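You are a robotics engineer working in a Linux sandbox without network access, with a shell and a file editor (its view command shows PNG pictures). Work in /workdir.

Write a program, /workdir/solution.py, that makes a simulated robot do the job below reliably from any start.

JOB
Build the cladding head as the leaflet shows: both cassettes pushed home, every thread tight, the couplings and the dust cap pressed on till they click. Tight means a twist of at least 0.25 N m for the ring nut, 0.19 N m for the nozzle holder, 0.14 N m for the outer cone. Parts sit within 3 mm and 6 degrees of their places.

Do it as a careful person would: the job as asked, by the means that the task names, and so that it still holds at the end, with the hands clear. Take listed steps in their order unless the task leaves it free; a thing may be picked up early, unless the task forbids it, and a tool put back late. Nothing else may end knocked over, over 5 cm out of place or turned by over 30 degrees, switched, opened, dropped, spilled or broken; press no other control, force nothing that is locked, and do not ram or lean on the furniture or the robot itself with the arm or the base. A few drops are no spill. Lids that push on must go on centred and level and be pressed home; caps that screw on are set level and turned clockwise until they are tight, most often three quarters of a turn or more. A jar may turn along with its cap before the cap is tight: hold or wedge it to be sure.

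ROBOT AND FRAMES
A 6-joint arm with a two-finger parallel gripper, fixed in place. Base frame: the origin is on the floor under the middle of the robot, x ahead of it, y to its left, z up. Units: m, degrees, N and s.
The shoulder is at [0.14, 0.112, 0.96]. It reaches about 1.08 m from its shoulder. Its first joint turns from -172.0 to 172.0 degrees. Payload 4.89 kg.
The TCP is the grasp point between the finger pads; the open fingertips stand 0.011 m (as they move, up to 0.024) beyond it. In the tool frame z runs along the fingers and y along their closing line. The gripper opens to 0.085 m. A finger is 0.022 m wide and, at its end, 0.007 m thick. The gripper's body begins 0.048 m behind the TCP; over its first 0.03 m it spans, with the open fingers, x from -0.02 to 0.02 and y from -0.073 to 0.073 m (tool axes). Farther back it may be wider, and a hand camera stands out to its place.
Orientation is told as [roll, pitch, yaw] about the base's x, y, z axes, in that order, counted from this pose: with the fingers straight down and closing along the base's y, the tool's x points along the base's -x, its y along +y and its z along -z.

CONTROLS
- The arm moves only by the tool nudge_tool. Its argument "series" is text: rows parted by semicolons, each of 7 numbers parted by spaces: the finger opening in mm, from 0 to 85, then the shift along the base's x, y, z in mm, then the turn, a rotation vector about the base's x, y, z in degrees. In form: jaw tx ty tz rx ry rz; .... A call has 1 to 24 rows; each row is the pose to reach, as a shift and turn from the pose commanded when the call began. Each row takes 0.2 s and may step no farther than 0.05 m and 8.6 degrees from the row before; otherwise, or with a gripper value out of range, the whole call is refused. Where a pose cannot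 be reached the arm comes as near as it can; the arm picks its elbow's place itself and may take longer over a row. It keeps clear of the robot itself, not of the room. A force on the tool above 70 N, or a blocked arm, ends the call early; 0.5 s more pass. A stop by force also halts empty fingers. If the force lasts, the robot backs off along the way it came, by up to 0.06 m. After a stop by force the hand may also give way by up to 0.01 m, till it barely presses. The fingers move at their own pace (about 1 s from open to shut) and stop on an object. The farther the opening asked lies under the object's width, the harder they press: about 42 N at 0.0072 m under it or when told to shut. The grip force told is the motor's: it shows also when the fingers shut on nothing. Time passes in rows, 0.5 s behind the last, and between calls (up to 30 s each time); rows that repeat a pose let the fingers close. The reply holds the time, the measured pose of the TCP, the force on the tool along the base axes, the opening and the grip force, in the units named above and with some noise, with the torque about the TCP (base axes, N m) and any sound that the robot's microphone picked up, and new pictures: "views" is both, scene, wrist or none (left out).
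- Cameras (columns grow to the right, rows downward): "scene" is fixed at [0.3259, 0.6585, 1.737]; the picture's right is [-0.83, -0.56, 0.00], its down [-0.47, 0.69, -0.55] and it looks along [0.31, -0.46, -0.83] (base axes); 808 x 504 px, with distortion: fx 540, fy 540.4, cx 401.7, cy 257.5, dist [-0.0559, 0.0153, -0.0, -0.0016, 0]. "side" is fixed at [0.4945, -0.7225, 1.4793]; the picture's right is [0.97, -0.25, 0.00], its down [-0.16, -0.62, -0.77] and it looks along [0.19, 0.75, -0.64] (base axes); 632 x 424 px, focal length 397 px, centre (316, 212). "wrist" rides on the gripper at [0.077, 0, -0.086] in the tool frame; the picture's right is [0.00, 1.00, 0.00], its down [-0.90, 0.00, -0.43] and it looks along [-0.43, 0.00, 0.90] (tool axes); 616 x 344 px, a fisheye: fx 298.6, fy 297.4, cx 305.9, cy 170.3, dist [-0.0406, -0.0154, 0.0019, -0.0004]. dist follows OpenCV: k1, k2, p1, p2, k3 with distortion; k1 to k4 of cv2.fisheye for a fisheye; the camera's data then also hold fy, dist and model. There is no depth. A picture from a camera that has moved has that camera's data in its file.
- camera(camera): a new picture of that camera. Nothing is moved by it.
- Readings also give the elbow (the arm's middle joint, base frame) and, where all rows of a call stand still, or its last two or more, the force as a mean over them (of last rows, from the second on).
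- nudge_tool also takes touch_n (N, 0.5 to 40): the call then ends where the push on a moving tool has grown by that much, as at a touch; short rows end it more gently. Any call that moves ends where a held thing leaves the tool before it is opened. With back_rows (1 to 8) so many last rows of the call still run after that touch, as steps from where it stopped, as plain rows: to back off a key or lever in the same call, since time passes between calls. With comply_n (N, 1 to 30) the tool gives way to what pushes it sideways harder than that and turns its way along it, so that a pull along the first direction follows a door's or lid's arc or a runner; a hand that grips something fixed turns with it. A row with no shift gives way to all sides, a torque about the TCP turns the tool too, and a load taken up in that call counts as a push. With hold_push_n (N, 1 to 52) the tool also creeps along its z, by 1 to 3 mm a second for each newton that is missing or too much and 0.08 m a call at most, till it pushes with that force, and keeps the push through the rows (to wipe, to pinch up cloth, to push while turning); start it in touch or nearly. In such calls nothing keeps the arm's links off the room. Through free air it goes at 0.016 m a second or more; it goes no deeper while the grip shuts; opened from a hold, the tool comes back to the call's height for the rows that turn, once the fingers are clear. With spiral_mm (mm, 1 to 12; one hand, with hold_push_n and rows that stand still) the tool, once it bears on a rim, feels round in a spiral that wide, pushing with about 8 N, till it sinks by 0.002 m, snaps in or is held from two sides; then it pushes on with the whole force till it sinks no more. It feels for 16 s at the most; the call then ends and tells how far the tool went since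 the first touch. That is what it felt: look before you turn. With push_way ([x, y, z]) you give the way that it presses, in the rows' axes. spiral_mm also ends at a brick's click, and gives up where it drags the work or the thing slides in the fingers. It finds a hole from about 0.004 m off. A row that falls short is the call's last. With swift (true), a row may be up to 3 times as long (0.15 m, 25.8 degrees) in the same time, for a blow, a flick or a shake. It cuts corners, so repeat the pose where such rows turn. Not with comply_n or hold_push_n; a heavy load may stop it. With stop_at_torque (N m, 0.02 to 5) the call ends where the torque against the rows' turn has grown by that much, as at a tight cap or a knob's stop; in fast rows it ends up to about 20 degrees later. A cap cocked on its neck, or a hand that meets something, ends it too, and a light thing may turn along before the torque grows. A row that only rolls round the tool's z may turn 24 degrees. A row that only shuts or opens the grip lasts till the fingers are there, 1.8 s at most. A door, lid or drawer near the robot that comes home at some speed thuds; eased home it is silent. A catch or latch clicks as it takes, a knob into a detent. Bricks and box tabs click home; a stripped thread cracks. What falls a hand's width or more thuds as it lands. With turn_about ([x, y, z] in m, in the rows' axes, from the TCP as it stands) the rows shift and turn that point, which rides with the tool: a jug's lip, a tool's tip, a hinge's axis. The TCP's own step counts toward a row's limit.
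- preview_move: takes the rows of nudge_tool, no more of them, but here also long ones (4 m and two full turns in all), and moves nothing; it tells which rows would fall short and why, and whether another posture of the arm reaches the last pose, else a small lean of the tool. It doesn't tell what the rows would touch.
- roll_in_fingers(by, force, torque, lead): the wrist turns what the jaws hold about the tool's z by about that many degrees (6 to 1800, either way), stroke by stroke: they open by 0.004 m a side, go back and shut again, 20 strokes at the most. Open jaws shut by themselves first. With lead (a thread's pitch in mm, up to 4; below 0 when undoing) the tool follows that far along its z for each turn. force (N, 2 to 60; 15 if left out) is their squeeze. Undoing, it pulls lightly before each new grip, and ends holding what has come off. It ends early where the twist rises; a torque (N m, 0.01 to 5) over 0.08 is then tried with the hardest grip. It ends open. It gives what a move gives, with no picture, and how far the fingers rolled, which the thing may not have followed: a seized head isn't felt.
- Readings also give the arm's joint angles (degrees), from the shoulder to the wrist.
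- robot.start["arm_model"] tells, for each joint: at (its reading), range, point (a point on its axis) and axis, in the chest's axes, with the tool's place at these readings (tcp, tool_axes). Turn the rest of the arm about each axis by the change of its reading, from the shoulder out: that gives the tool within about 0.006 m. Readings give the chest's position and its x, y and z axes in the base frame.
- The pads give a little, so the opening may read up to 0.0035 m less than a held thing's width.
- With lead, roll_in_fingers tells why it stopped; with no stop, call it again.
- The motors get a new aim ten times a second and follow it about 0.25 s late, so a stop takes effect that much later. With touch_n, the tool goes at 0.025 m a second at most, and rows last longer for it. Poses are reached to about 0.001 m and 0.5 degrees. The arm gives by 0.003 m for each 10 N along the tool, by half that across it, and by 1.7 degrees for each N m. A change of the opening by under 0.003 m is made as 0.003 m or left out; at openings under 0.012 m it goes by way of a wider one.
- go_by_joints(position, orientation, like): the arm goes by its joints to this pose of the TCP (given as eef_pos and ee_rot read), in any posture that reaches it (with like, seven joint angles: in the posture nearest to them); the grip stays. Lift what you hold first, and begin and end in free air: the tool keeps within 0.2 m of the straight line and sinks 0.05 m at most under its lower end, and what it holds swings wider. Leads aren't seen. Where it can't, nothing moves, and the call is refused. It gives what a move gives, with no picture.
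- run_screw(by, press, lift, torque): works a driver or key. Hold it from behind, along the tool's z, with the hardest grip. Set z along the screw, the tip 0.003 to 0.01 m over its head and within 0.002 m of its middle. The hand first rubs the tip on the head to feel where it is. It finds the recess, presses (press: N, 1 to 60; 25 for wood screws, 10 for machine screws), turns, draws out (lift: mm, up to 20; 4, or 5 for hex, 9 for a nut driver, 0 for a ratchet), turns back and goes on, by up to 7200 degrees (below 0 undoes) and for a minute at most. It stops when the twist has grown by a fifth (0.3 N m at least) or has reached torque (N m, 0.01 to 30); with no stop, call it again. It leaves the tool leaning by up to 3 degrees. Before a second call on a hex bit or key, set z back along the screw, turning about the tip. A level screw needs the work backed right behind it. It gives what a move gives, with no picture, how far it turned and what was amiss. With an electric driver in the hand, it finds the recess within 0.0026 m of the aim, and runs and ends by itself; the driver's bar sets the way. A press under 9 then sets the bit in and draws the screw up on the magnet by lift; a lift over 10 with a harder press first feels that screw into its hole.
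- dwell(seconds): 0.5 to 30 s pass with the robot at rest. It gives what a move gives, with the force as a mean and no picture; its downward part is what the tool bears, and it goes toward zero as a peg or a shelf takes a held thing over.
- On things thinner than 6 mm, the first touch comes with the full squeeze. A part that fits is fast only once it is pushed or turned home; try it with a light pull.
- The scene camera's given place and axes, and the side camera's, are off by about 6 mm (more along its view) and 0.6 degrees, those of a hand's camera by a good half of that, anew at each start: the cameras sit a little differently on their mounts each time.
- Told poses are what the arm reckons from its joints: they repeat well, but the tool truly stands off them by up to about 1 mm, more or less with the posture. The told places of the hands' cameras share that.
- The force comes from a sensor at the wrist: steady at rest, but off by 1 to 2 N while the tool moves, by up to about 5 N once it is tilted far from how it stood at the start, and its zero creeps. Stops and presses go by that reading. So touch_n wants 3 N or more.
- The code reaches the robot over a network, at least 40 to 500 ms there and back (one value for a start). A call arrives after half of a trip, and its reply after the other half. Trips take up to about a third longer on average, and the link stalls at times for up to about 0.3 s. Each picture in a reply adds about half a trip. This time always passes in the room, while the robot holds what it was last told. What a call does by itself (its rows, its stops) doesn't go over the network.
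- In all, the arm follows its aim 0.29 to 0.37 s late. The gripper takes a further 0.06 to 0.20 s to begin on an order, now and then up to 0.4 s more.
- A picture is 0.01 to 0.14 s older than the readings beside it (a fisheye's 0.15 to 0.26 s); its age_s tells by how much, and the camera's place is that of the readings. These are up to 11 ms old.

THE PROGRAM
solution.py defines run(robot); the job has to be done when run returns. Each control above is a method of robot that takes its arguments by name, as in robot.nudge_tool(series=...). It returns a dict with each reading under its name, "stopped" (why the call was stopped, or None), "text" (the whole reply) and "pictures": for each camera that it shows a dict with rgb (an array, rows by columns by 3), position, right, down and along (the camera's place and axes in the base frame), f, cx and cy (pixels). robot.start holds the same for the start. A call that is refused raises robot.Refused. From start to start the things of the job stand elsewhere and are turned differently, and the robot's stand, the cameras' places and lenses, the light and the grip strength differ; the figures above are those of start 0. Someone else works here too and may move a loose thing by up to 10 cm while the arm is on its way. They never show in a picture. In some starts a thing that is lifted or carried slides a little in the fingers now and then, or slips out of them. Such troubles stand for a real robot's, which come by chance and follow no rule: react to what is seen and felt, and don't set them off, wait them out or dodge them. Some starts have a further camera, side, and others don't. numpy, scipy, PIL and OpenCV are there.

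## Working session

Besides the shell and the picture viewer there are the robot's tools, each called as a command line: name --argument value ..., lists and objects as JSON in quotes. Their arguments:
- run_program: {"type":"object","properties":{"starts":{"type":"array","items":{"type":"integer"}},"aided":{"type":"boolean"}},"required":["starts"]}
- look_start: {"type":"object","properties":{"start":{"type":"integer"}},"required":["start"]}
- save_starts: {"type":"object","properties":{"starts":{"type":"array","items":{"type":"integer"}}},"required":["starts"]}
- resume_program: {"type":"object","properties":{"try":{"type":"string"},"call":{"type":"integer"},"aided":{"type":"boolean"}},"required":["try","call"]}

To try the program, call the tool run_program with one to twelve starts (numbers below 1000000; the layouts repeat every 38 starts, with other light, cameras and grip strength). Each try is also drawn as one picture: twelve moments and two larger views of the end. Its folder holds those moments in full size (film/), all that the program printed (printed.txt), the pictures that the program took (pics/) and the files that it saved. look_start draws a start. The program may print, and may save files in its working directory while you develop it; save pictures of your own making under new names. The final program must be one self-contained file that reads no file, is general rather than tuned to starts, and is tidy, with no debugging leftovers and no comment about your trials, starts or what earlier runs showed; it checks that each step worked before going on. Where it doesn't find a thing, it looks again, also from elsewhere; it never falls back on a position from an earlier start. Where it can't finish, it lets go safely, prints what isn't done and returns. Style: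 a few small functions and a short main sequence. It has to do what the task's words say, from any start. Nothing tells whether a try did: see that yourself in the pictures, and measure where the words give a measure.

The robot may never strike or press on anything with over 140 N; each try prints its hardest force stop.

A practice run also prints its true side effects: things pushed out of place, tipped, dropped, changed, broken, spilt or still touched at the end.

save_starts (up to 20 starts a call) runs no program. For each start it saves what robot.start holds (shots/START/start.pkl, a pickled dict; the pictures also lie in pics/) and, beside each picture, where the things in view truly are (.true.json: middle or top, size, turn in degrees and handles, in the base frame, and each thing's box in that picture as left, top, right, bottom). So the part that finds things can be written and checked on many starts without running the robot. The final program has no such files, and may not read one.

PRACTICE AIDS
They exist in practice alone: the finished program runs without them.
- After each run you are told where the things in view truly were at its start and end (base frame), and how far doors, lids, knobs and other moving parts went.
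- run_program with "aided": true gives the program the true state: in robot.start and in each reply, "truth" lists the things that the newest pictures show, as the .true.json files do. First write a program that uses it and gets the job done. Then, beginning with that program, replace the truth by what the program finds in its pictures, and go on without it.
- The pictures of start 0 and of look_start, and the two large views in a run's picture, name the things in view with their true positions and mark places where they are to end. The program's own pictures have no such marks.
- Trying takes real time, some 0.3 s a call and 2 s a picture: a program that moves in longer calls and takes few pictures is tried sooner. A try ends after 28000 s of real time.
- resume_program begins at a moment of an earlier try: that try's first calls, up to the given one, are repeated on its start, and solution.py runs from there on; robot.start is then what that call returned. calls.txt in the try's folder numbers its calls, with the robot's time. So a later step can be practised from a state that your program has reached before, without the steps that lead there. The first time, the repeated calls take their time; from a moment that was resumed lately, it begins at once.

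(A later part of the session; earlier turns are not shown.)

run_program --starts '[114002,114005,114009,114018,114028,114032]'

```text
start 114002: the program ran to its end; ended at 1271 s after 353 calls; force stops 0; side effects: none; picture: runs/043_start114002/film.png
truly, at the start (base frame, m): lens cassette middle [0.827, -0.304, 0.747], turned 153.0 degrees; window cassette middle [0.45, -0.342, 0.747], turned -80.0 degrees; insulator ring middle [0.485, -0.183, 0.745], turned -132.0 degrees; cooling jacket middle [0.646, -0.109, 0.751], turned -37.0 degrees; spacer ring middle [0.876, 0.043, 0.745], turned -66.0 degrees; jet carrier middle [0.939, -0.167, 0.755], turned 149.0 degrees; gas diffuser middle [0.699, -0.429, 0.745], turned -63.0 degrees; inner cone middle [0.513, -0.481, 0.758], turned 167.0 degrees; powder jet middle [0.611, -0.203, 0.764], turned -178.0 degrees; powder jet middle [0.65, -0.483, 0.764], turned 60.0 degrees; powder jet middle [0.402, -0.721, 0.764], turned 123.0 degrees; powder jet middle [0.565, -0.66, 0.764], turned -18.0 degrees; blue coupling middle [0.537, -0.701, 0.748], turned 34.0 degrees; red coupling middle [0.239, -0.448, 0.748], turned -30.0 degrees; green coupling middle [0.6, -0.462, 0.748], turned 38.0 degrees; ring nut middle [0.797, -0.086, 0.747], turned -61.0 degrees
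truly, at the end (base frame, m): lens cassette middle [0.638, -0.284, 0.765], turned -135.0 degrees; window cassette middle [0.637, -0.284, 0.789], turned -135.0 degrees; insulator ring middle [0.654, -0.3, 0.811], turned -132.0 degrees; cooling jacket middle [0.654, -0.301, 0.827], turned -52.0 degrees; spacer ring middle [0.654, -0.301, 0.843], turned -112.0 degrees; jet carrier middle [0.654, -0.301, 0.863], turned -135.0 degrees; gas diffuser middle [0.654, -0.301, 0.877], turned -64.0 degrees; inner cone middle [0.654, -0.3, 0.936], turned -88.0 degrees; powder jet middle [0.654, -0.35, 0.883], turned 16.0 degrees; powder jet middle [0.703, -0.3, 0.883], turned 105.0 degrees; powder jet middle [0.654, -0.251, 0.883], turned 109.0 degrees; powder jet middle [0.605, -0.301, 0.883], turned 44.0 degrees; blue coupling middle [0.684, -0.243, 0.813], turned 52.0 degrees; red coupling middle [0.712, -0.271, 0.813], turned 128.0 degrees; green coupling middle [0.611, -0.345, 0.813], turned -75.0 degrees; ring nut middle [0.654, -0.301, 0.889], turned -116.0 degrees
The cladding head is built.

start 114005: the program ran to its end; ended at 1452 s after 399 calls; force stops 0; side effects: none; picture: runs/043_start114005/film.png
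truly, at the start (base frame, m): lens cassette middle [0.768, 0.435, 0.747], turned 66.0 degrees; window cassette middle [0.937, 0.223, 0.747], turned -162.0 degrees; insulator ring middle [0.722, 0.347, 0.745], turned 89.0 degrees; cooling jacket middle [0.692, 0.256, 0.751], turned 140.0 degrees; spacer ring middle [0.707, 0.7, 0.745], turned 171.0 degrees; jet carrier middle [0.869, 0.598, 0.755], turned -160.0 degrees; gas diffuser middle [0.729, 0.598, 0.745], turned -129.0 degrees; inner cone middle [0.694, 0.008, 0.758], turned 54.0 degrees; powder jet middle [0.964, 0.117, 0.764], turned -67.0 degrees; powder jet middle [0.827, 0.067, 0.764], turned -120.0 degrees; powder jet middle [0.922, -0.018, 0.764], turned 171.0 degrees; powder jet middle [0.727, -0.037, 0.764], turned 158.0 degrees; blue coupling middle [0.707, 0.057, 0.748], turned -158.0 degrees; red coupling middle [0.775, 0.08, 0.748], turned -31.0 degrees; green coupling middle [0.94, -0.189, 0.748], turned 58.0 degrees; ring nut middle [0.887, 0.11, 0.747], turned -163.0 degrees
truly, at the end (base frame, m): lens cassette middle [0.801, 0.25, 0.765], turned -90.0 degrees; window cassette middle [0.801, 0.25, 0.789], turned -90.0 degrees; insulator ring middle [0.825, 0.251, 0.811], turned -61.0 degrees; cooling jacket middle [0.825, 0.251, 0.827], turned 95.0 degrees; spacer ring middle [0.825, 0.251, 0.843], turned 141.0 degrees; jet carrier middle [0.825, 0.25, 0.863], turned 180.0 degrees; gas diffuser middle [0.825, 0.25, 0.877], turned -40.0 degrees; inner cone middle [0.825, 0.25, 0.936], turned 83.0 degrees; powder jet middle [0.86, 0.285, 0.883], turned 99.0 degrees; powder jet middle [0.791, 0.216, 0.883], turned 101.0 degrees; powder jet middle [0.86, 0.216, 0.883], turned -170.0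 degrees; powder jet middle [0.79, 0.285, 0.883], turned 144.0 degrees; blue coupling middle [0.805, 0.313, 0.813], turned -160.0 degrees; red coupling middle [0.845, 0.313, 0.813], turned 105.0 degrees; green coupling middle [0.825, 0.188, 0.813], turned -56.0 degrees; ring nut middle [0.825, 0.25, 0.889], turned -150.0 degrees
The cladding head is built.

start 114009: the program ran to its end; ended at 1422 s after 357 calls; force stops 0; side effects: none; picture: runs/043_start114009/film.png
truly, at the start (base frame, m): lens cassette middle [0.539, 0.3, 0.747], turned -178.0 degrees; window cassette middle [0.505, 0.177, 0.747], turned -83.0 degrees; insulator ring middle [0.493, 0.427, 0.745], turned -34.0 degrees; cooling jacket middle [0.722, 0.399, 0.751], turned 103.0 degrees; spacer ring middle [0.528, 0.648, 0.745], turned 57.0 degrees; jet carrier middle [0.691, 0.568, 0.755], turned -73.0 degrees; gas diffuser middle [0.765, 0.118, 0.745], turned -123.0 degrees; inner cone middle [0.806, -0.091, 0.758], turned -78.0 degrees; powder jet middle [0.477, -0.013, 0.764], turned 112.0 degrees; powder jet middle [0.798, 0.06, 0.764], turned 105.0 degrees; powder jet middle [0.598, -0.201, 0.764], turned -89.0 degrees; powder jet middle [0.734, 0.022, 0.764], turned 124.0 degrees; blue coupling middle [0.594, 0.213, 0.748], turned -41.0 degrees; red coupling middle [0.468, -0.156, 0.748], turned 45.0 degrees; green coupling middle [0.627, -0.003, 0.748], turned -19.0 degrees; ring nut middle [0.794, 0.292, 0.747], turned -51.0 degrees
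truly, at the end (base frame, m): lens cassette middle [0.652, 0.2, 0.765], turned -90.0 degrees; window cassette middle [0.652, 0.2, 0.789], turned -90.0 degrees; insulator ring middle [0.675, 0.2, 0.811], turned -64.0 degrees; cooling jacket middle [0.675, 0.2, 0.827], turned 133.0 degrees; spacer ring middle [0.675, 0.2, 0.843], turned 15.0 degrees; jet carrier middle [0.675, 0.2, 0.863], turned -90.0 degrees; gas diffuser middle [0.675, 0.2, 0.877], turned -124.0 degrees; inner cone middle [0.675, 0.2, 0.936], turned -47.0 degrees; powder jet middle [0.641, 0.165, 0.883], turned 171.0 degrees; powder jet middle [0.71, 0.235, 0.883], turned 149.0 degrees; powder jet middle [0.71, 0.165, 0.883], turned -105.0 degrees; powder jet middle [0.64, 0.235, 0.883], turned 93.0 degrees; blue coupling middle [0.655, 0.262, 0.813], turned 56.0 degrees; red coupling middle [0.695, 0.262, 0.813], turned 74.0 degrees; green coupling middle [0.675, 0.138, 0.813], turned -24.0 degrees; ring nut middle [0.675, 0.2, 0.889], turned -74.0 degrees
The cladding head is built.

start 114018: the program ran to its end; ended at 1323 s after 380 calls; force stops 0; side effects: none; picture: runs/043_start114018/film.png
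truly, at the start (base frame, m): lens cassette middle [0.647, 0.403, 0.747], turned -42.0 degrees; window cassette middle [0.888, 0.278, 0.747], turned 6.0 degrees; insulator ring middle [0.583, 0.649, 0.745], turned 18.0 degrees; cooling jacket middle [0.844, 0.449, 0.751], turned 164.0 degrees; spacer ring middle [0.73, 0.504, 0.745], turned -61.0 degrees; jet carrier middle [0.899, 0.662, 0.755], turned -34.0 degrees; gas diffuser middle [0.809, 0.531, 0.745], turned 39.0 degrees; inner cone middle [0.703, -0.086, 0.758], turned 12.0 degrees; powder jet middle [0.87, -0.111, 0.764], turned -80.0 degrees; powder jet middle [0.648, -0.055, 0.764], turned 3.0 degrees; powder jet middle [0.945, -0.035, 0.764], turned -128.0 degrees; powder jet middle [0.901, -0.179, 0.764], turned -66.0 degrees; blue coupling middle [0.654, 0.297, 0.748], turned -26.0 degrees; red coupling middle [0.681, -0.021, 0.748], turned -43.0 degrees; green coupling middle [0.634, 0.117, 0.748], turned -44.0 degrees; ring nut middle [0.771, 0.433, 0.747], turned 171.0 degrees
truly, at the end (base frame, m): lens cassette middle [0.752, 0.3, 0.765], turned -90.0 degrees; window cassette middle [0.752, 0.3, 0.789], turned -90.0 degrees; insulator ring middle [0.775, 0.3, 0.811], turned 5.0 degrees; cooling jacket middle [0.775, 0.3, 0.827], turned -15.0 degrees; spacer ring middle [0.775, 0.3, 0.843], turned -76.0 degrees; jet carrier middle [0.775, 0.3, 0.863], turned 0.0 degrees; gas diffuser middle [0.775, 0.3, 0.877], turned 24.0 degrees; inner cone middle [0.775, 0.3, 0.936], turned 45.0 degrees; powder jet middle [0.81, 0.265, 0.883], turned -110.0 degrees; powder jet middle [0.741, 0.335, 0.883], turned -26.0 degrees; powder jet middle [0.81, 0.335, 0.883], turned 21.0 degrees; powder jet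 middle [0.74, 0.265, 0.883], turned -8.0 degrees; blue coupling middle [0.755, 0.362, 0.813], turned 74.0 degrees; red coupling middle [0.795, 0.362, 0.813], turned 88.0 degrees; green coupling middle [0.775, 0.238, 0.813], turned -49.0 degrees; ring nut middle [0.775, 0.3, 0.889], turned 73.0 degrees
The cladding head is built.

start 114028: the program ran to its end; ended at 1819 s after 482 calls; force stops 0; side effects: none; picture: runs/043_start114028/film.png
truly, at the start (base frame, m): lens cassette middle [0.9, 0.349, 0.747], turned 131.0 degrees; window cassette middle [0.653, 0.292, 0.747], turned -113.0 degrees; insulator ring middle [0.798, 0.677, 0.745], turned 7.0 degrees; cooling jacket middle [0.661, 0.455, 0.751], turned 20.0 degrees; spacer ring middle [0.744, 0.385, 0.745], turned 35.0 degrees; jet carrier middle [0.944, 0.55, 0.755], turned 11.0 degrees; gas diffuser middle [0.778, 0.563, 0.745], turned 112.0 degrees; inner cone middle [0.822, 0.051, 0.747], turned -57.0 degrees; powder jet middle [0.603, -0.02, 0.764], turned -17.0 degrees; powder jet middle [0.769, 0.065, 0.764], turned 73.0 degrees; powder jet middle [0.93, 0.047, 0.764], turned 56.0 degrees; powder jet middle [0.622, -0.064, 0.764], turned 11.0 degrees; blue coupling middle [0.612, -0.197, 0.748], turned 69.0 degrees; red coupling middle [0.855, -0.285, 0.748], turned -175.0 degrees; green coupling middle [0.925, -0.026, 0.748], turned 29.0 degrees; ring nut middle [0.715, 0.54, 0.747], turned -95.0 degrees
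truly, at the end (base frame, m): lens cassette middle [0.802, 0.2, 0.765], turned -90.0 degrees; window cassette middle [0.801, 0.2, 0.789], turned -90.0 degrees; insulator ring middle [0.825, 0.2, 0.811], turned 52.0 degrees; cooling jacket middle [0.825, 0.2, 0.827], turned -38.0 degrees; spacer ring middle [0.825, 0.2, 0.843], turned 20.0 degrees; jet carrier middle [0.825, 0.2, 0.863], turned 0.0 degrees; gas diffuser middle [0.825, 0.2, 0.877], turned 81.0 degrees; inner cone middle [0.825, 0.2, 0.936], turned -24.0 degrees; powder jet middle [0.86, 0.235, 0.883], turned 42.0 degrees; powder jet middle [0.79, 0.165, 0.883], turned 102.0 degrees; powder jet middle [0.859, 0.165, 0.883], turned 86.0 degrees; powder jet middle [0.79, 0.234, 0.883], turned -18.0 degrees; blue coupling middle [0.805, 0.262, 0.813], turned 89.0 degrees; red coupling middle [0.845, 0.262, 0.813], turned 141.0 degrees; green coupling middle [0.825, 0.138, 0.813], turned 144.0 degrees; ring nut middle [0.825, 0.2, 0.889], turned -142.0 degrees
The cladding head is built.

start 114032: the program ran to its end; ended at 1421 s after 395 calls; force stops 0; side effects: none; picture: runs/043_start114032/film.png
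truly, at the start (base frame, m): lens cassette middle [0.611, 0.2, 0.747], turned 3.0 degrees; window cassette middle [0.731, -0.306, 0.747], turned -90.0 degrees; insulator ring middle [0.691, 0.337, 0.745], turned 26.0 degrees; cooling jacket middle [0.557, 0.02, 0.751], turned 161.0 degrees; spacer ring middle [0.863, 0.109, 0.745], turned 45.0 degrees; jet carrier middle [0.72, 0.223, 0.755], turned -98.0 degrees; gas diffuser middle [0.649, -0.027, 0.745], turned 99.0 degrees; inner cone middle [0.535, -0.627, 0.758], turned 70.0 degrees; powder jet middle [0.586, -0.156, 0.764], turned -117.0 degrees; powder jet middle [0.533, -0.529, 0.764], turned 95.0 degrees; powder jet middle [0.585, -0.561, 0.764], turned 152.0 degrees; powder jet middle [0.747, -0.446, 0.764], turned -103.0 degrees; blue coupling middle [0.782, -0.521, 0.748], turned 130.0 degrees; red coupling middle [0.64, -0.638, 0.748], turned 156.0 degrees; green coupling middle [0.437, -0.334, 0.748], turned -170.0 degrees; ring nut middle [0.545, -0.266, 0.747], turned 9.0 degrees
truly, at the end (base frame, m): lens cassette middle [0.652, -0.15, 0.765], turned -90.0 degrees; window cassette middle [0.652, -0.15, 0.789], turned -90.0 degrees; insulator ring middle [0.675, -0.149, 0.811], turned -19.0 degrees; cooling jacket middle [0.676, -0.15, 0.827], turned 146.0 degrees; spacer ring middle [0.675, -0.149, 0.843], turned 16.0 degrees; jet carrier middle [0.675, -0.15, 0.863], turned -90.0 degrees; gas diffuser middle [0.675, -0.149, 0.877], turned 158.0 degrees; inner cone middle [0.675, -0.15, 0.936], turned 111.0 degrees; powder jet middle [0.71, -0.185, 0.883], turned -118.0 degrees; powder jet middle [0.641, -0.185, 0.883], turned 19.0 degrees; powder jet middle [0.64, -0.115, 0.883], turned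 168.0 degrees; powder jet middle [0.71, -0.115, 0.883], turned -57.0 degrees; blue coupling middle [0.655, -0.088, 0.813], turned 99.0 degrees; red coupling middle [0.695, -0.088, 0.813], turned 65.0 degrees; green coupling middle [0.675, -0.212, 0.813], turned -60.0 degrees; ring nut middle [0.675, -0.15, 0.889], turned -2.0 degrees
The cladding head is built.
```

```bash
cd /workdir && md5sum solution.py /tmp/final_1030.py && wc -l solution.py && ls
```

```text
ad62151dd42942b540797d029e1b61db  solution.py
ad62151dd42942b540797d029e1b61db  /tmp/final_1030.py
1896 solution.py
dev
pics
runs
shots
solution.py
start0
v
```

run_program --starts '[152007,152012,152016,152023,152030,152037]'

```text
start 152007: the program ran to its end; ended at 562 s after 186 calls; force stops 0; side effects: none; picture: runs/044_start152007/film.png
truly, at the start (base frame, m): lens cassette middle [0.621, 0.451, 0.747], turned -120.0 degrees; window cassette middle [0.565, 0.16, 0.747], turned -42.0 degrees; insulator ring middle [0.481, 0.306, 0.745], turned 46.0 degrees; cooling jacket middle [0.832, 0.326, 0.751], turned -155.0 degrees; spacer ring middle [0.594, 0.604, 0.745], turned -178.0 degrees; jet carrier middle [0.796, 0.537, 0.755], turned 101.0 degrees; gas diffuser middle [0.676, 0.581, 0.745], turned 120.0 degrees; inner cone middle [0.688, 0.077, 0.758], turned -123.0 degrees; powder jet middle [0.805, -0.131, 0.764], turned 160.0 degrees; powder jet middle [0.6, -0.297, 0.764], turned -62.0 degrees; powder jet middle [0.786, 0.005, 0.764], turned -86.0 degrees; powder jet middle [0.81, -0.058, 0.764], turned 128.0 degrees; blue coupling middle [0.615, -0.176, 0.748], turned 19.0 degrees; red coupling middle [0.728, -0.333, 0.748], turned -79.0 degrees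; green coupling middle [0.538, -0.007, 0.748], turned 95.0 degrees; ring nut middle [0.57, 0.314, 0.747], turned 1.0 degrees
truly, at the end (base frame, m): lens cassette middle [0.701, 0.2, 0.765], turned -90.0 degrees; window cassette middle [0.702, 0.2, 0.789], turned -90.0 degrees; insulator ring middle [0.481, 0.306, 0.745], turned 46.0 degrees; cooling jacket middle [0.832, 0.326, 0.751], turned -155.0 degrees; spacer ring middle [0.594, 0.604, 0.745], turned -178.0 degrees; jet carrier middle [0.796, 0.537, 0.755], turned 101.0 degrees; gas diffuser middle [0.676, 0.581, 0.745], turned 120.0 degrees; inner cone middle [0.688, 0.077, 0.758], turned -123.0 degrees; powder jet middle [0.805, -0.131, 0.764], turned 160.0 degrees; powder jet middle [0.6, -0.297, 0.764], turned -62.0 degrees; powder jet middle [0.786, 0.005, 0.764], turned -86.0 degrees; powder jet middle [0.81, -0.058, 0.764], turned 128.0 degrees; blue coupling middle [0.705, 0.262, 0.813], turned 98.0 degrees; red coupling middle [0.745, 0.262, 0.813], turned 101.0 degrees; green coupling middle [0.725, 0.138, 0.813], turned -46.0 degrees; ring nut middle [0.57, 0.314, 0.747], turned 1.0 degrees
Stopped: no way to get hold of the insulator ring. Not done: insulator ring, cooling jacket, spacer ring, jet carrier, gas diffuser, ring nut, nozzle holder, inner cone, outer cone, powder jet, powder jet, powder jet, powder jet, dust cap.

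start 152012: the program ran to its end; ended at 1324 s after 359 calls; force stops 0; side effects: none; picture: runs/044_start152012/film.png
truly, at the start (base frame, m): lens cassette middle [0.486, 0.568, 0.747], turned -134.0 degrees; window cassette middle [0.59, 0.171, 0.747], turned -90.0 degrees; insulator ring middle [0.577, 0.458, 0.745], turned -117.0 degrees; cooling jacket middle [0.773, 0.437, 0.751], turned 113.0 degrees; spacer ring middle [0.688, 0.441, 0.745], turned -63.0 degrees; jet carrier middle [0.716, 0.588, 0.755], turned -18.0 degrees; gas diffuser middle [0.656, 0.698, 0.745], turned -156.0 degrees; inner cone middle [0.568, -0.037, 0.758], turned 130.0 degrees; powder jet middle [0.785, 0.322, 0.764], turned 68.0 degrees; powder jet middle [0.557, 0.232, 0.764], turned 138.0 degrees; powder jet middle [0.864, -0.035, 0.764], turned 29.0 degrees; powder jet middle [0.526, -0.031, 0.764], turned 131.0 degrees; blue coupling middle [0.805, 0.192, 0.748], turned -122.0 degrees; red coupling middle [0.828, 0.099, 0.748], turned 95.0 degrees; green coupling middle [0.776, 0.123, 0.748], turned 38.0 degrees; ring nut middle [0.437, 0.151, 0.747], turned 161.0 degrees
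truly, at the end (base frame, m): lens cassette middle [0.652, 0.3, 0.765], turned -90.0 degrees; window cassette middle [0.652, 0.3, 0.789], turned -90.0 degrees; insulator ring middle [0.675, 0.3, 0.811], turned -131.0 degrees; cooling jacket middle [0.675, 0.3, 0.827], turned 172.0 degrees; spacer ring middle [0.675, 0.3, 0.843], turned -109.0 degrees; jet carrier middle [0.675, 0.3, 0.863], turned -90.0 degrees; gas diffuser middle [0.674, 0.3, 0.877], turned 175.0 degrees; inner cone middle [0.675, 0.3, 0.936], turned 160.0 degrees; powder jet middle [0.64, 0.335, 0.883], turned -171.0 degrees; powder jet middle [0.71, 0.335, 0.883], turned -178.0 degrees; powder jet middle [0.641, 0.265, 0.883], turned 90.0 degrees; powder jet middle [0.71, 0.266, 0.883], turned 101.0 degrees; blue coupling middle [0.655, 0.362, 0.813], turned 101.0 degrees; red coupling middle [0.695, 0.362, 0.813], turned 77.0 degrees; green coupling middle [0.675, 0.238, 0.813], turned -38.0 degrees; ring nut middle [0.675, 0.3, 0.889], turned 153.0 degrees
The cladding head is built.

start 152016: the program ran to its end; ended at 1791 s after 490 calls; force stops 0; side effects: none; picture: runs/044_start152016/film.png
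truly, at the start (base frame, m): lens cassette middle [0.711, 0.406, 0.747], turned 116.0 degrees; window cassette middle [0.652, -0.029, 0.747], turned 102.0 degrees; insulator ring middle [0.651, 0.315, 0.745], turned 105.0 degrees; cooling jacket middle [0.927, 0.343, 0.751], turned -17.0 degrees; spacer ring middle [0.648, 0.775, 0.745], turned -156.0 degrees; jet carrier middle [0.84, 0.652, 0.755], turned 80.0 degrees; gas diffuser middle [0.866, 0.152, 0.745], turned -133.0 degrees; inner cone middle [0.629, 0.103, 0.758], turned -24.0 degrees; powder jet middle [0.66, 0.213, 0.764], turned 101.0 degrees; powder jet middle [0.746, 0.169, 0.764], turned 88.0 degrees; powder jet middle [0.667, 0.108, 0.764], turned -87.0 degrees; powder jet middle [0.909, 0.063, 0.764], turned 41.0 degrees; blue coupling middle [0.624, -0.135, 0.748], turned -93.0 degrees; red coupling middle [0.962, -0.001, 0.748], turned -13.0 degrees; green coupling middle [0.72, 0.27, 0.748], turned 41.0 degrees; ring nut middle [0.77, 0.528, 0.747], turned -19.0 degrees
truly, at the end (base frame, m): lens cassette middle [0.801, 0.3, 0.765], turned -90.0 degrees; window cassette middle [0.801, 0.3, 0.789], turned -90.0 degrees; insulator ring middle [0.825, 0.3, 0.811], turned 30.0 degrees; cooling jacket middle [0.825, 0.301, 0.827], turned 84.0 degrees; spacer ring middle [0.825, 0.301, 0.843], turned 168.0 degrees; jet carrier middle [0.825, 0.301, 0.863], turned 90.0 degrees; gas diffuser middle [0.824, 0.3, 0.877], turned -103.0 degrees; inner cone middle [0.825, 0.3, 0.936], turned -14.0 degrees; powder jet middle [0.86, 0.336, 0.883], turned 146.0 degrees; powder jet middle [0.79, 0.266, 0.883], turned 133.0 degrees; powder jet middle [0.79, 0.335, 0.883], turned -127.0 degrees;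 powder jet middle [0.86, 0.266, 0.883], turned 27.0 degrees; blue coupling middle [0.805, 0.362, 0.813], turned 118.0 degrees; red coupling middle [0.845, 0.363, 0.813], turned 154.0 degrees; green coupling middle [0.825, 0.239, 0.813], turned -52.0 degrees; ring nut middle [0.825, 0.3, 0.889], turned -57.0 degrees
The cladding head is built.

start 152023: the program ran to its end; ended at 1466 s after 386 calls; force stops 0; side effects: none; picture: runs/044_start152023/film.png
truly, at the start (base frame, m): lens cassette middle [0.788, 0.449, 0.747], turned 100.0 degrees; window cassette middle [0.881, 0.288, 0.747], turned -9.0 degrees; insulator ring middle [0.565, 0.649, 0.745], turned 105.0 degrees; cooling jacket middle [0.879, 0.411, 0.751], turned 179.0 degrees; spacer ring middle [0.641, 0.662, 0.745], turned -10.0 degrees; jet carrier middle [0.655, 0.543, 0.755], turned -88.0 degrees; gas diffuser middle [0.849, 0.162, 0.745], turned 147.0 degrees; inner cone middle [0.821, 0.108, 0.758], turned 0.0 degrees; powder jet middle [0.586, 0.308, 0.764], turned -167.0 degrees; powder jet middle [0.877, -0.055, 0.764], turned -23.0 degrees; powder jet middle [0.876, 0.079, 0.764], turned 89.0 degrees; powder jet middle [0.65, 0.004, 0.764], turned -8.0 degrees; blue coupling middle [0.573, -0.006, 0.748], turned 16.0 degrees; red coupling middle [0.644, -0.05, 0.748], turned -153.0 degrees; green coupling middle [0.652, 0.216, 0.748], turned -107.0 degrees; ring nut middle [0.695, 0.378, 0.747], turned -95.0 degrees
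truly, at the end (base frame, m): lens cassette middle [0.752, 0.3, 0.765], turned -90.0 degrees; window cassette middle [0.751, 0.3, 0.789], turned -90.0 degrees; insulator ring middle [0.775, 0.301, 0.811], turned 90.0 degrees; cooling jacket middle [0.775, 0.3, 0.827], turned 120.0 degrees; spacer ring middle [0.775, 0.3, 0.843], turned -39.0 degrees; jet carrier middle [0.775, 0.3, 0.863], turned -90.0 degrees; gas diffuser middle [0.775, 0.3, 0.877], turned 161.0 degrees; inner cone middle [0.775, 0.3, 0.936], turned 15.0 degrees; powder jet middle [0.81, 0.265, 0.883], turned 132.0 degrees; powder jet middle [0.74, 0.335, 0.883], turned -54.0 degrees; powder jet middle [0.81, 0.336, 0.883], turned 134.0 degrees; powder jet middle [0.74, 0.265, 0.883], turned 52.0 degrees; blue coupling middle [0.755, 0.362, 0.813], turned 117.0 degrees; red coupling middle [0.795, 0.362, 0.813], turned 143.0 degrees; green coupling middle [0.775, 0.238, 0.813], turned -51.0 degrees; ring nut middle [0.775, 0.3, 0.889], turned -101.0 degrees
The cladding head is built.

start 152030: the program ran to its end; ended at 1846 s after 470 calls; force stops 0; side effects: none; picture: runs/044_start152030/film.png
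truly, at the start (base frame, m): lens cassette middle [0.652, 0.621, 0.747], turned -77.0 degrees; window cassette middle [0.619, -0.01, 0.747], turned 55.0 degrees; insulator ring middle [0.626, 0.534, 0.745], turned -68.0 degrees; cooling jacket middle [0.669, 0.094, 0.751], turned -25.0 degrees; spacer ring middle [0.689, 0.392, 0.745], turned 172.0 degrees; jet carrier middle [0.882, 0.491, 0.755], turned 50.0 degrees; gas diffuser middle [0.785, 0.359, 0.745], turned -90.0 degrees; inner cone middle [0.883, -0.205, 0.758], turned -161.0 degrees; powder jet middle [0.857, -0.198, 0.747], turned 139.0 degrees; powder jet middle [0.67, 0.183, 0.764], turned 175.0 degrees; powder jet middle [0.739, -0.037, 0.764], turned -66.0 degrees; powder jet middle [0.613, -0.264, 0.764], turned -126.0 degrees; blue coupling middle [0.947, -0.087, 0.748], turned -2.0 degrees; red coupling middle [0.815, -0.355, 0.748], turned 68.0 degrees; green coupling middle [0.75, 0.021, 0.748], turned -23.0 degrees; ring nut middle [0.518, 0.297, 0.747], turned -10.0 degrees
truly, at the end (base frame, m): lens cassette middle [0.752, 0.15, 0.765], turned -90.0 degrees; window cassette middle [0.752, 0.15, 0.789], turned -90.0 degrees; insulator ring middle [0.775, 0.15, 0.811], turned -83.0 degrees; cooling jacket middle [0.775, 0.15, 0.827], turned -40.0 degrees; spacer ring middle [0.775, 0.15, 0.843], turned 157.0 degrees; jet carrier middle [0.775, 0.15, 0.863], turned 0.0 degrees; gas diffuser middle [0.775, 0.151, 0.877], turned -104.0 degrees; inner cone middle [0.775, 0.15, 0.936], turned -117.0 degrees; powder jet middle [0.741, 0.115, 0.883], turned 65.0 degrees; powder jet middle [0.81, 0.184, 0.883], turned -108.0 degrees; powder jet middle [0.81, 0.115, 0.883], turned -97.0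 degrees; powder jet middle [0.74, 0.184, 0.883], turned -126.0 degrees; blue coupling middle [0.755, 0.212, 0.813], turned 33.0 degrees; red coupling middle [0.795, 0.212, 0.813], turned 91.0 degrees; green coupling middle [0.775, 0.088, 0.813], turned -116.0 degrees; ring nut middle [0.775, 0.15, 0.889], turned -48.0 degrees
The cladding head is built.

start 152037: the program ran to its end; ended at 2177 s after 488 calls; force stops 0; side effects: none; picture: runs/044_start152037/film.png
truly, at the start (base frame, m): lens cassette middle [0.727, 0.455, 0.747], turned 9.0 degrees; window cassette middle [0.841, 0.083, 0.747], turned -96.0 degrees; insulator ring middle [0.602, 0.538, 0.745], turned -173.0 degrees; cooling jacket middle [0.688, 0.61, 0.751], turned 106.0 degrees; spacer ring middle [0.718, 0.722, 0.745], turned -77.0 degrees; jet carrier middle [0.865, 0.458, 0.755], turned -180.0 degrees; gas diffuser middle [0.945, 0.563, 0.745], turned -25.0 degrees; inner cone middle [0.927, -0.003, 0.758], turned -47.0 degrees; powder jet middle [0.731, 0.217, 0.764], turned -42.0 degrees; powder jet middle [0.914, 0.242, 0.764], turned 10.0 degrees; powder jet middle [0.713, 0.107, 0.764], turned 131.0 degrees; powder jet middle [0.98, 0.054, 0.764], turned -142.0 degrees; blue coupling middle [0.929, 0.066, 0.748], turned -151.0 degrees; red coupling middle [0.97, -0.075, 0.748], turned -171.0 degrees; green coupling middle [0.977, -0.017, 0.748], turned 54.0 degrees; ring nut middle [0.639, 0.284, 0.747], turned -148.0 degrees
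truly, at the end (base frame, m): lens cassette middle [0.801, 0.25, 0.765], turned -90.0 degrees; window cassette middle [0.801, 0.25, 0.789], turned -90.0 degrees; insulator ring middle [0.825, 0.25, 0.811], turned 127.0 degrees; cooling jacket middle [0.825, 0.25, 0.827], turned 92.0 degrees; spacer ring middle [0.825, 0.25, 0.843], turned -110.0 degrees; jet carrier middle [0.825, 0.25, 0.863], turned -180.0 degrees; gas diffuser middle [0.825, 0.25, 0.877], turned -19.0 degrees; powder jet middle [0.79, 0.216, 0.883], turned -28.0 degrees; powder jet middle [0.859, 0.285, 0.883], turned -109.0 degrees; powder jet middle [0.859, 0.216, 0.883], turned 76.0 degrees; powder jet middle [0.79, 0.285, 0.883], turned 170.0 degrees; blue coupling middle [0.805, 0.312, 0.813], turned 94.0 degrees; red coupling middle [0.845, 0.312, 0.813], turned -180.0 degrees; green coupling middle [0.825, 0.188, 0.813], turned -53.0 degrees; ring nut middle [0.825, 0.25, 0.889], turned -59.0 degrees; nozzle holder middle [0.825, 0.25, 0.912], turned -43.0 degrees
The cladding head is built.
```

View /workdir/runs/044_start152007/film.png

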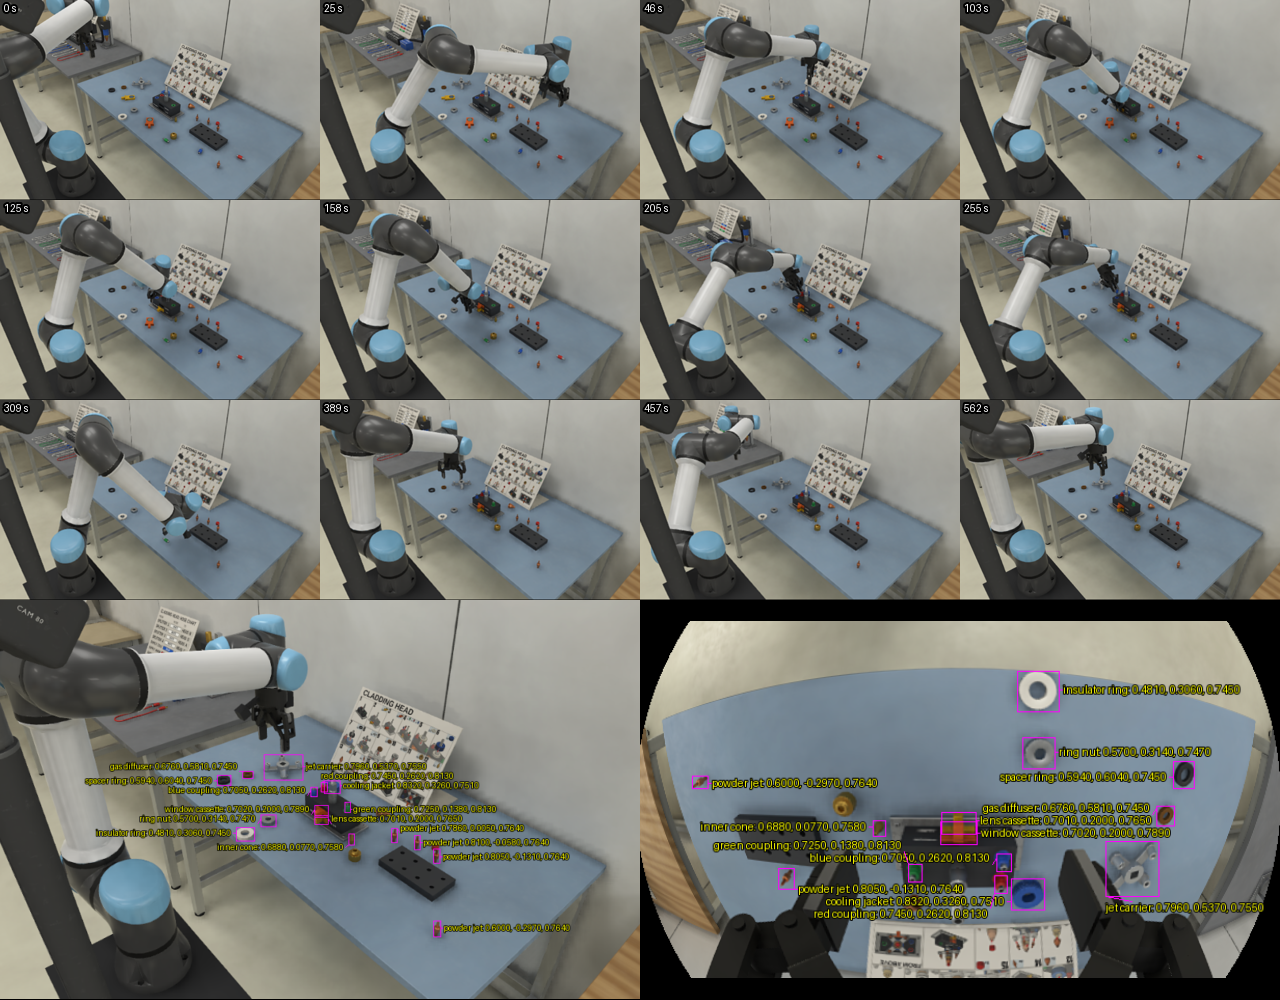

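```bash
cd /workdir && ls runs/044_start152007 runs/044_start152007/pics | head -80; tail -30 runs/044_start152007/calls.txt | cut -c1-260; ls dev; cat dev/mkf.sh dev/mkd.sh
```

```text
runs/044_start152007:
calls.txt
film
film.png
pics
printed.txt
solution.py

runs/044_start152007/pics:
000_scene.json
000_scene.png
000_side.json
000_side.png
000_wrist.json
000_wrist.png
001_wrist.json
001_wrist.png
002_wrist.json
002_wrist.png
004_wrist.json
004_wrist.png
005_wrist.json
005_wrist.png
007_wrist.json
007_wrist.png
008_wrist.json
008_wrist.png
012_wrist.json
012_wrist.png
015_wrist.json
015_wrist.png
016_wrist.json
016_wrist.png
017_wrist.json
017_wrist.png
019_wrist.json
019_wrist.png
020_wrist.json
020_wrist.png
024_wrist.json
024_wrist.png
031_wrist.json
031_wrist.png
044_wrist.json
044_wrist.png
045_wrist.json
045_wrist.png
047_wrist.json
047_wrist.png
048_wrist.json
048_wrist.png
050_wrist.json
050_wrist.png
057_wrist.json
057_wrist.png
069_wrist.json
069_wrist.png
071_wrist.json
071_wrist.png
080_wrist.json
080_wrist.png
089_wrist.json
089_wrist.png
105_wrist.json
105_wrist.png
113_wrist.json
113_wrist.png
122_wrist.json
122_wrist.png
137_wrist.json
137_wrist.png
140_wrist.json
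140_wrist.png
141_wrist.json
141_wrist.png
142_wrist.json
142_wrist.png
143_wrist.json
143_wrist.png
151_wrist.json
157 447.7 s nudge_tool
158 450.9 s nudge_tool
159 454.1 s nudge_tool
160 457.3 s nudge_tool
161 460.1 s nudge_tool
162 465.8 s nudge_tool
163 466.8 s nudge_tool
164 471.9 s nudge_tool
165 475.4 s nudge_tool
166 479.0 s nudge_tool
167 482.6 s nudge_tool
168 486.2 s nudge_tool
169 496.1 s nudge_tool
170 497.7 s nudge_tool
171 501.3 s nudge_tool
172 504.9 s nudge_tool
173 510.7 s nudge_tool
174 513.9 s nudge_tool
175 517.1 s nudge_tool
176 520.3 s nudge_tool
177 523.1 s nudge_tool
178 528.7 s nudge_tool
179 529.8 s nudge_tool
180 535.4 s nudge_tool
181 536.2 s nudge_tool
182 539.8 s nudge_tool
183 543.4 s nudge_tool
184 546.9 s nudge_tool
185 550.5 s nudge_tool
186 562.5 s nudge_tool
M0.npy
ba0.py
base0.py
bodies.pkl
cal.pkl
cstat.py
dstat.py
e1.py
e2.py
e3.py
ed.py
hs2.py
hstat.py
lstat.py
m00_head.py
m10_arm.py
m20_mesh.py
m30_view.py
m40_parts.py
m50_plan.py
m60_find.py
m65_table.py
m70_cell.py
m80_job.py
mk.sh
mkd.sh
mkf.sh
off.py
old
pstat.py
resurvey.py
sheet.py
sim.py
tools.py
tr.sh
truth.py
x1.py
x10.py
x11.py
x12.py
x2.py
x3.py
x4.py
x5.py
x6.py
x7.py
x8.py
x9.py
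x_cell.py
x_common.py
x_debug.py
x_patches.py
#!/bin/bash
cd /workdir/dev; cat m[0-9]*.py > ../solution.py; python3 -m py_compile ../solution.py && rm -rf ../__pycache__
#!/bin/bash
# debug build; arguments: python list of the part numbers to install (or None), extra files to append
cd /workdir/dev; O=${1:-None}; shift
(cat m[0-9]*.py; sed '/^exec(open/d' x_debug.py | sed "s#^ONLY = None#ONLY = $O#"; cat x_patches.py "$@") > ../solution.py; python3 -m py_compile ../solution.py && rm -rf ../__pycache__
```

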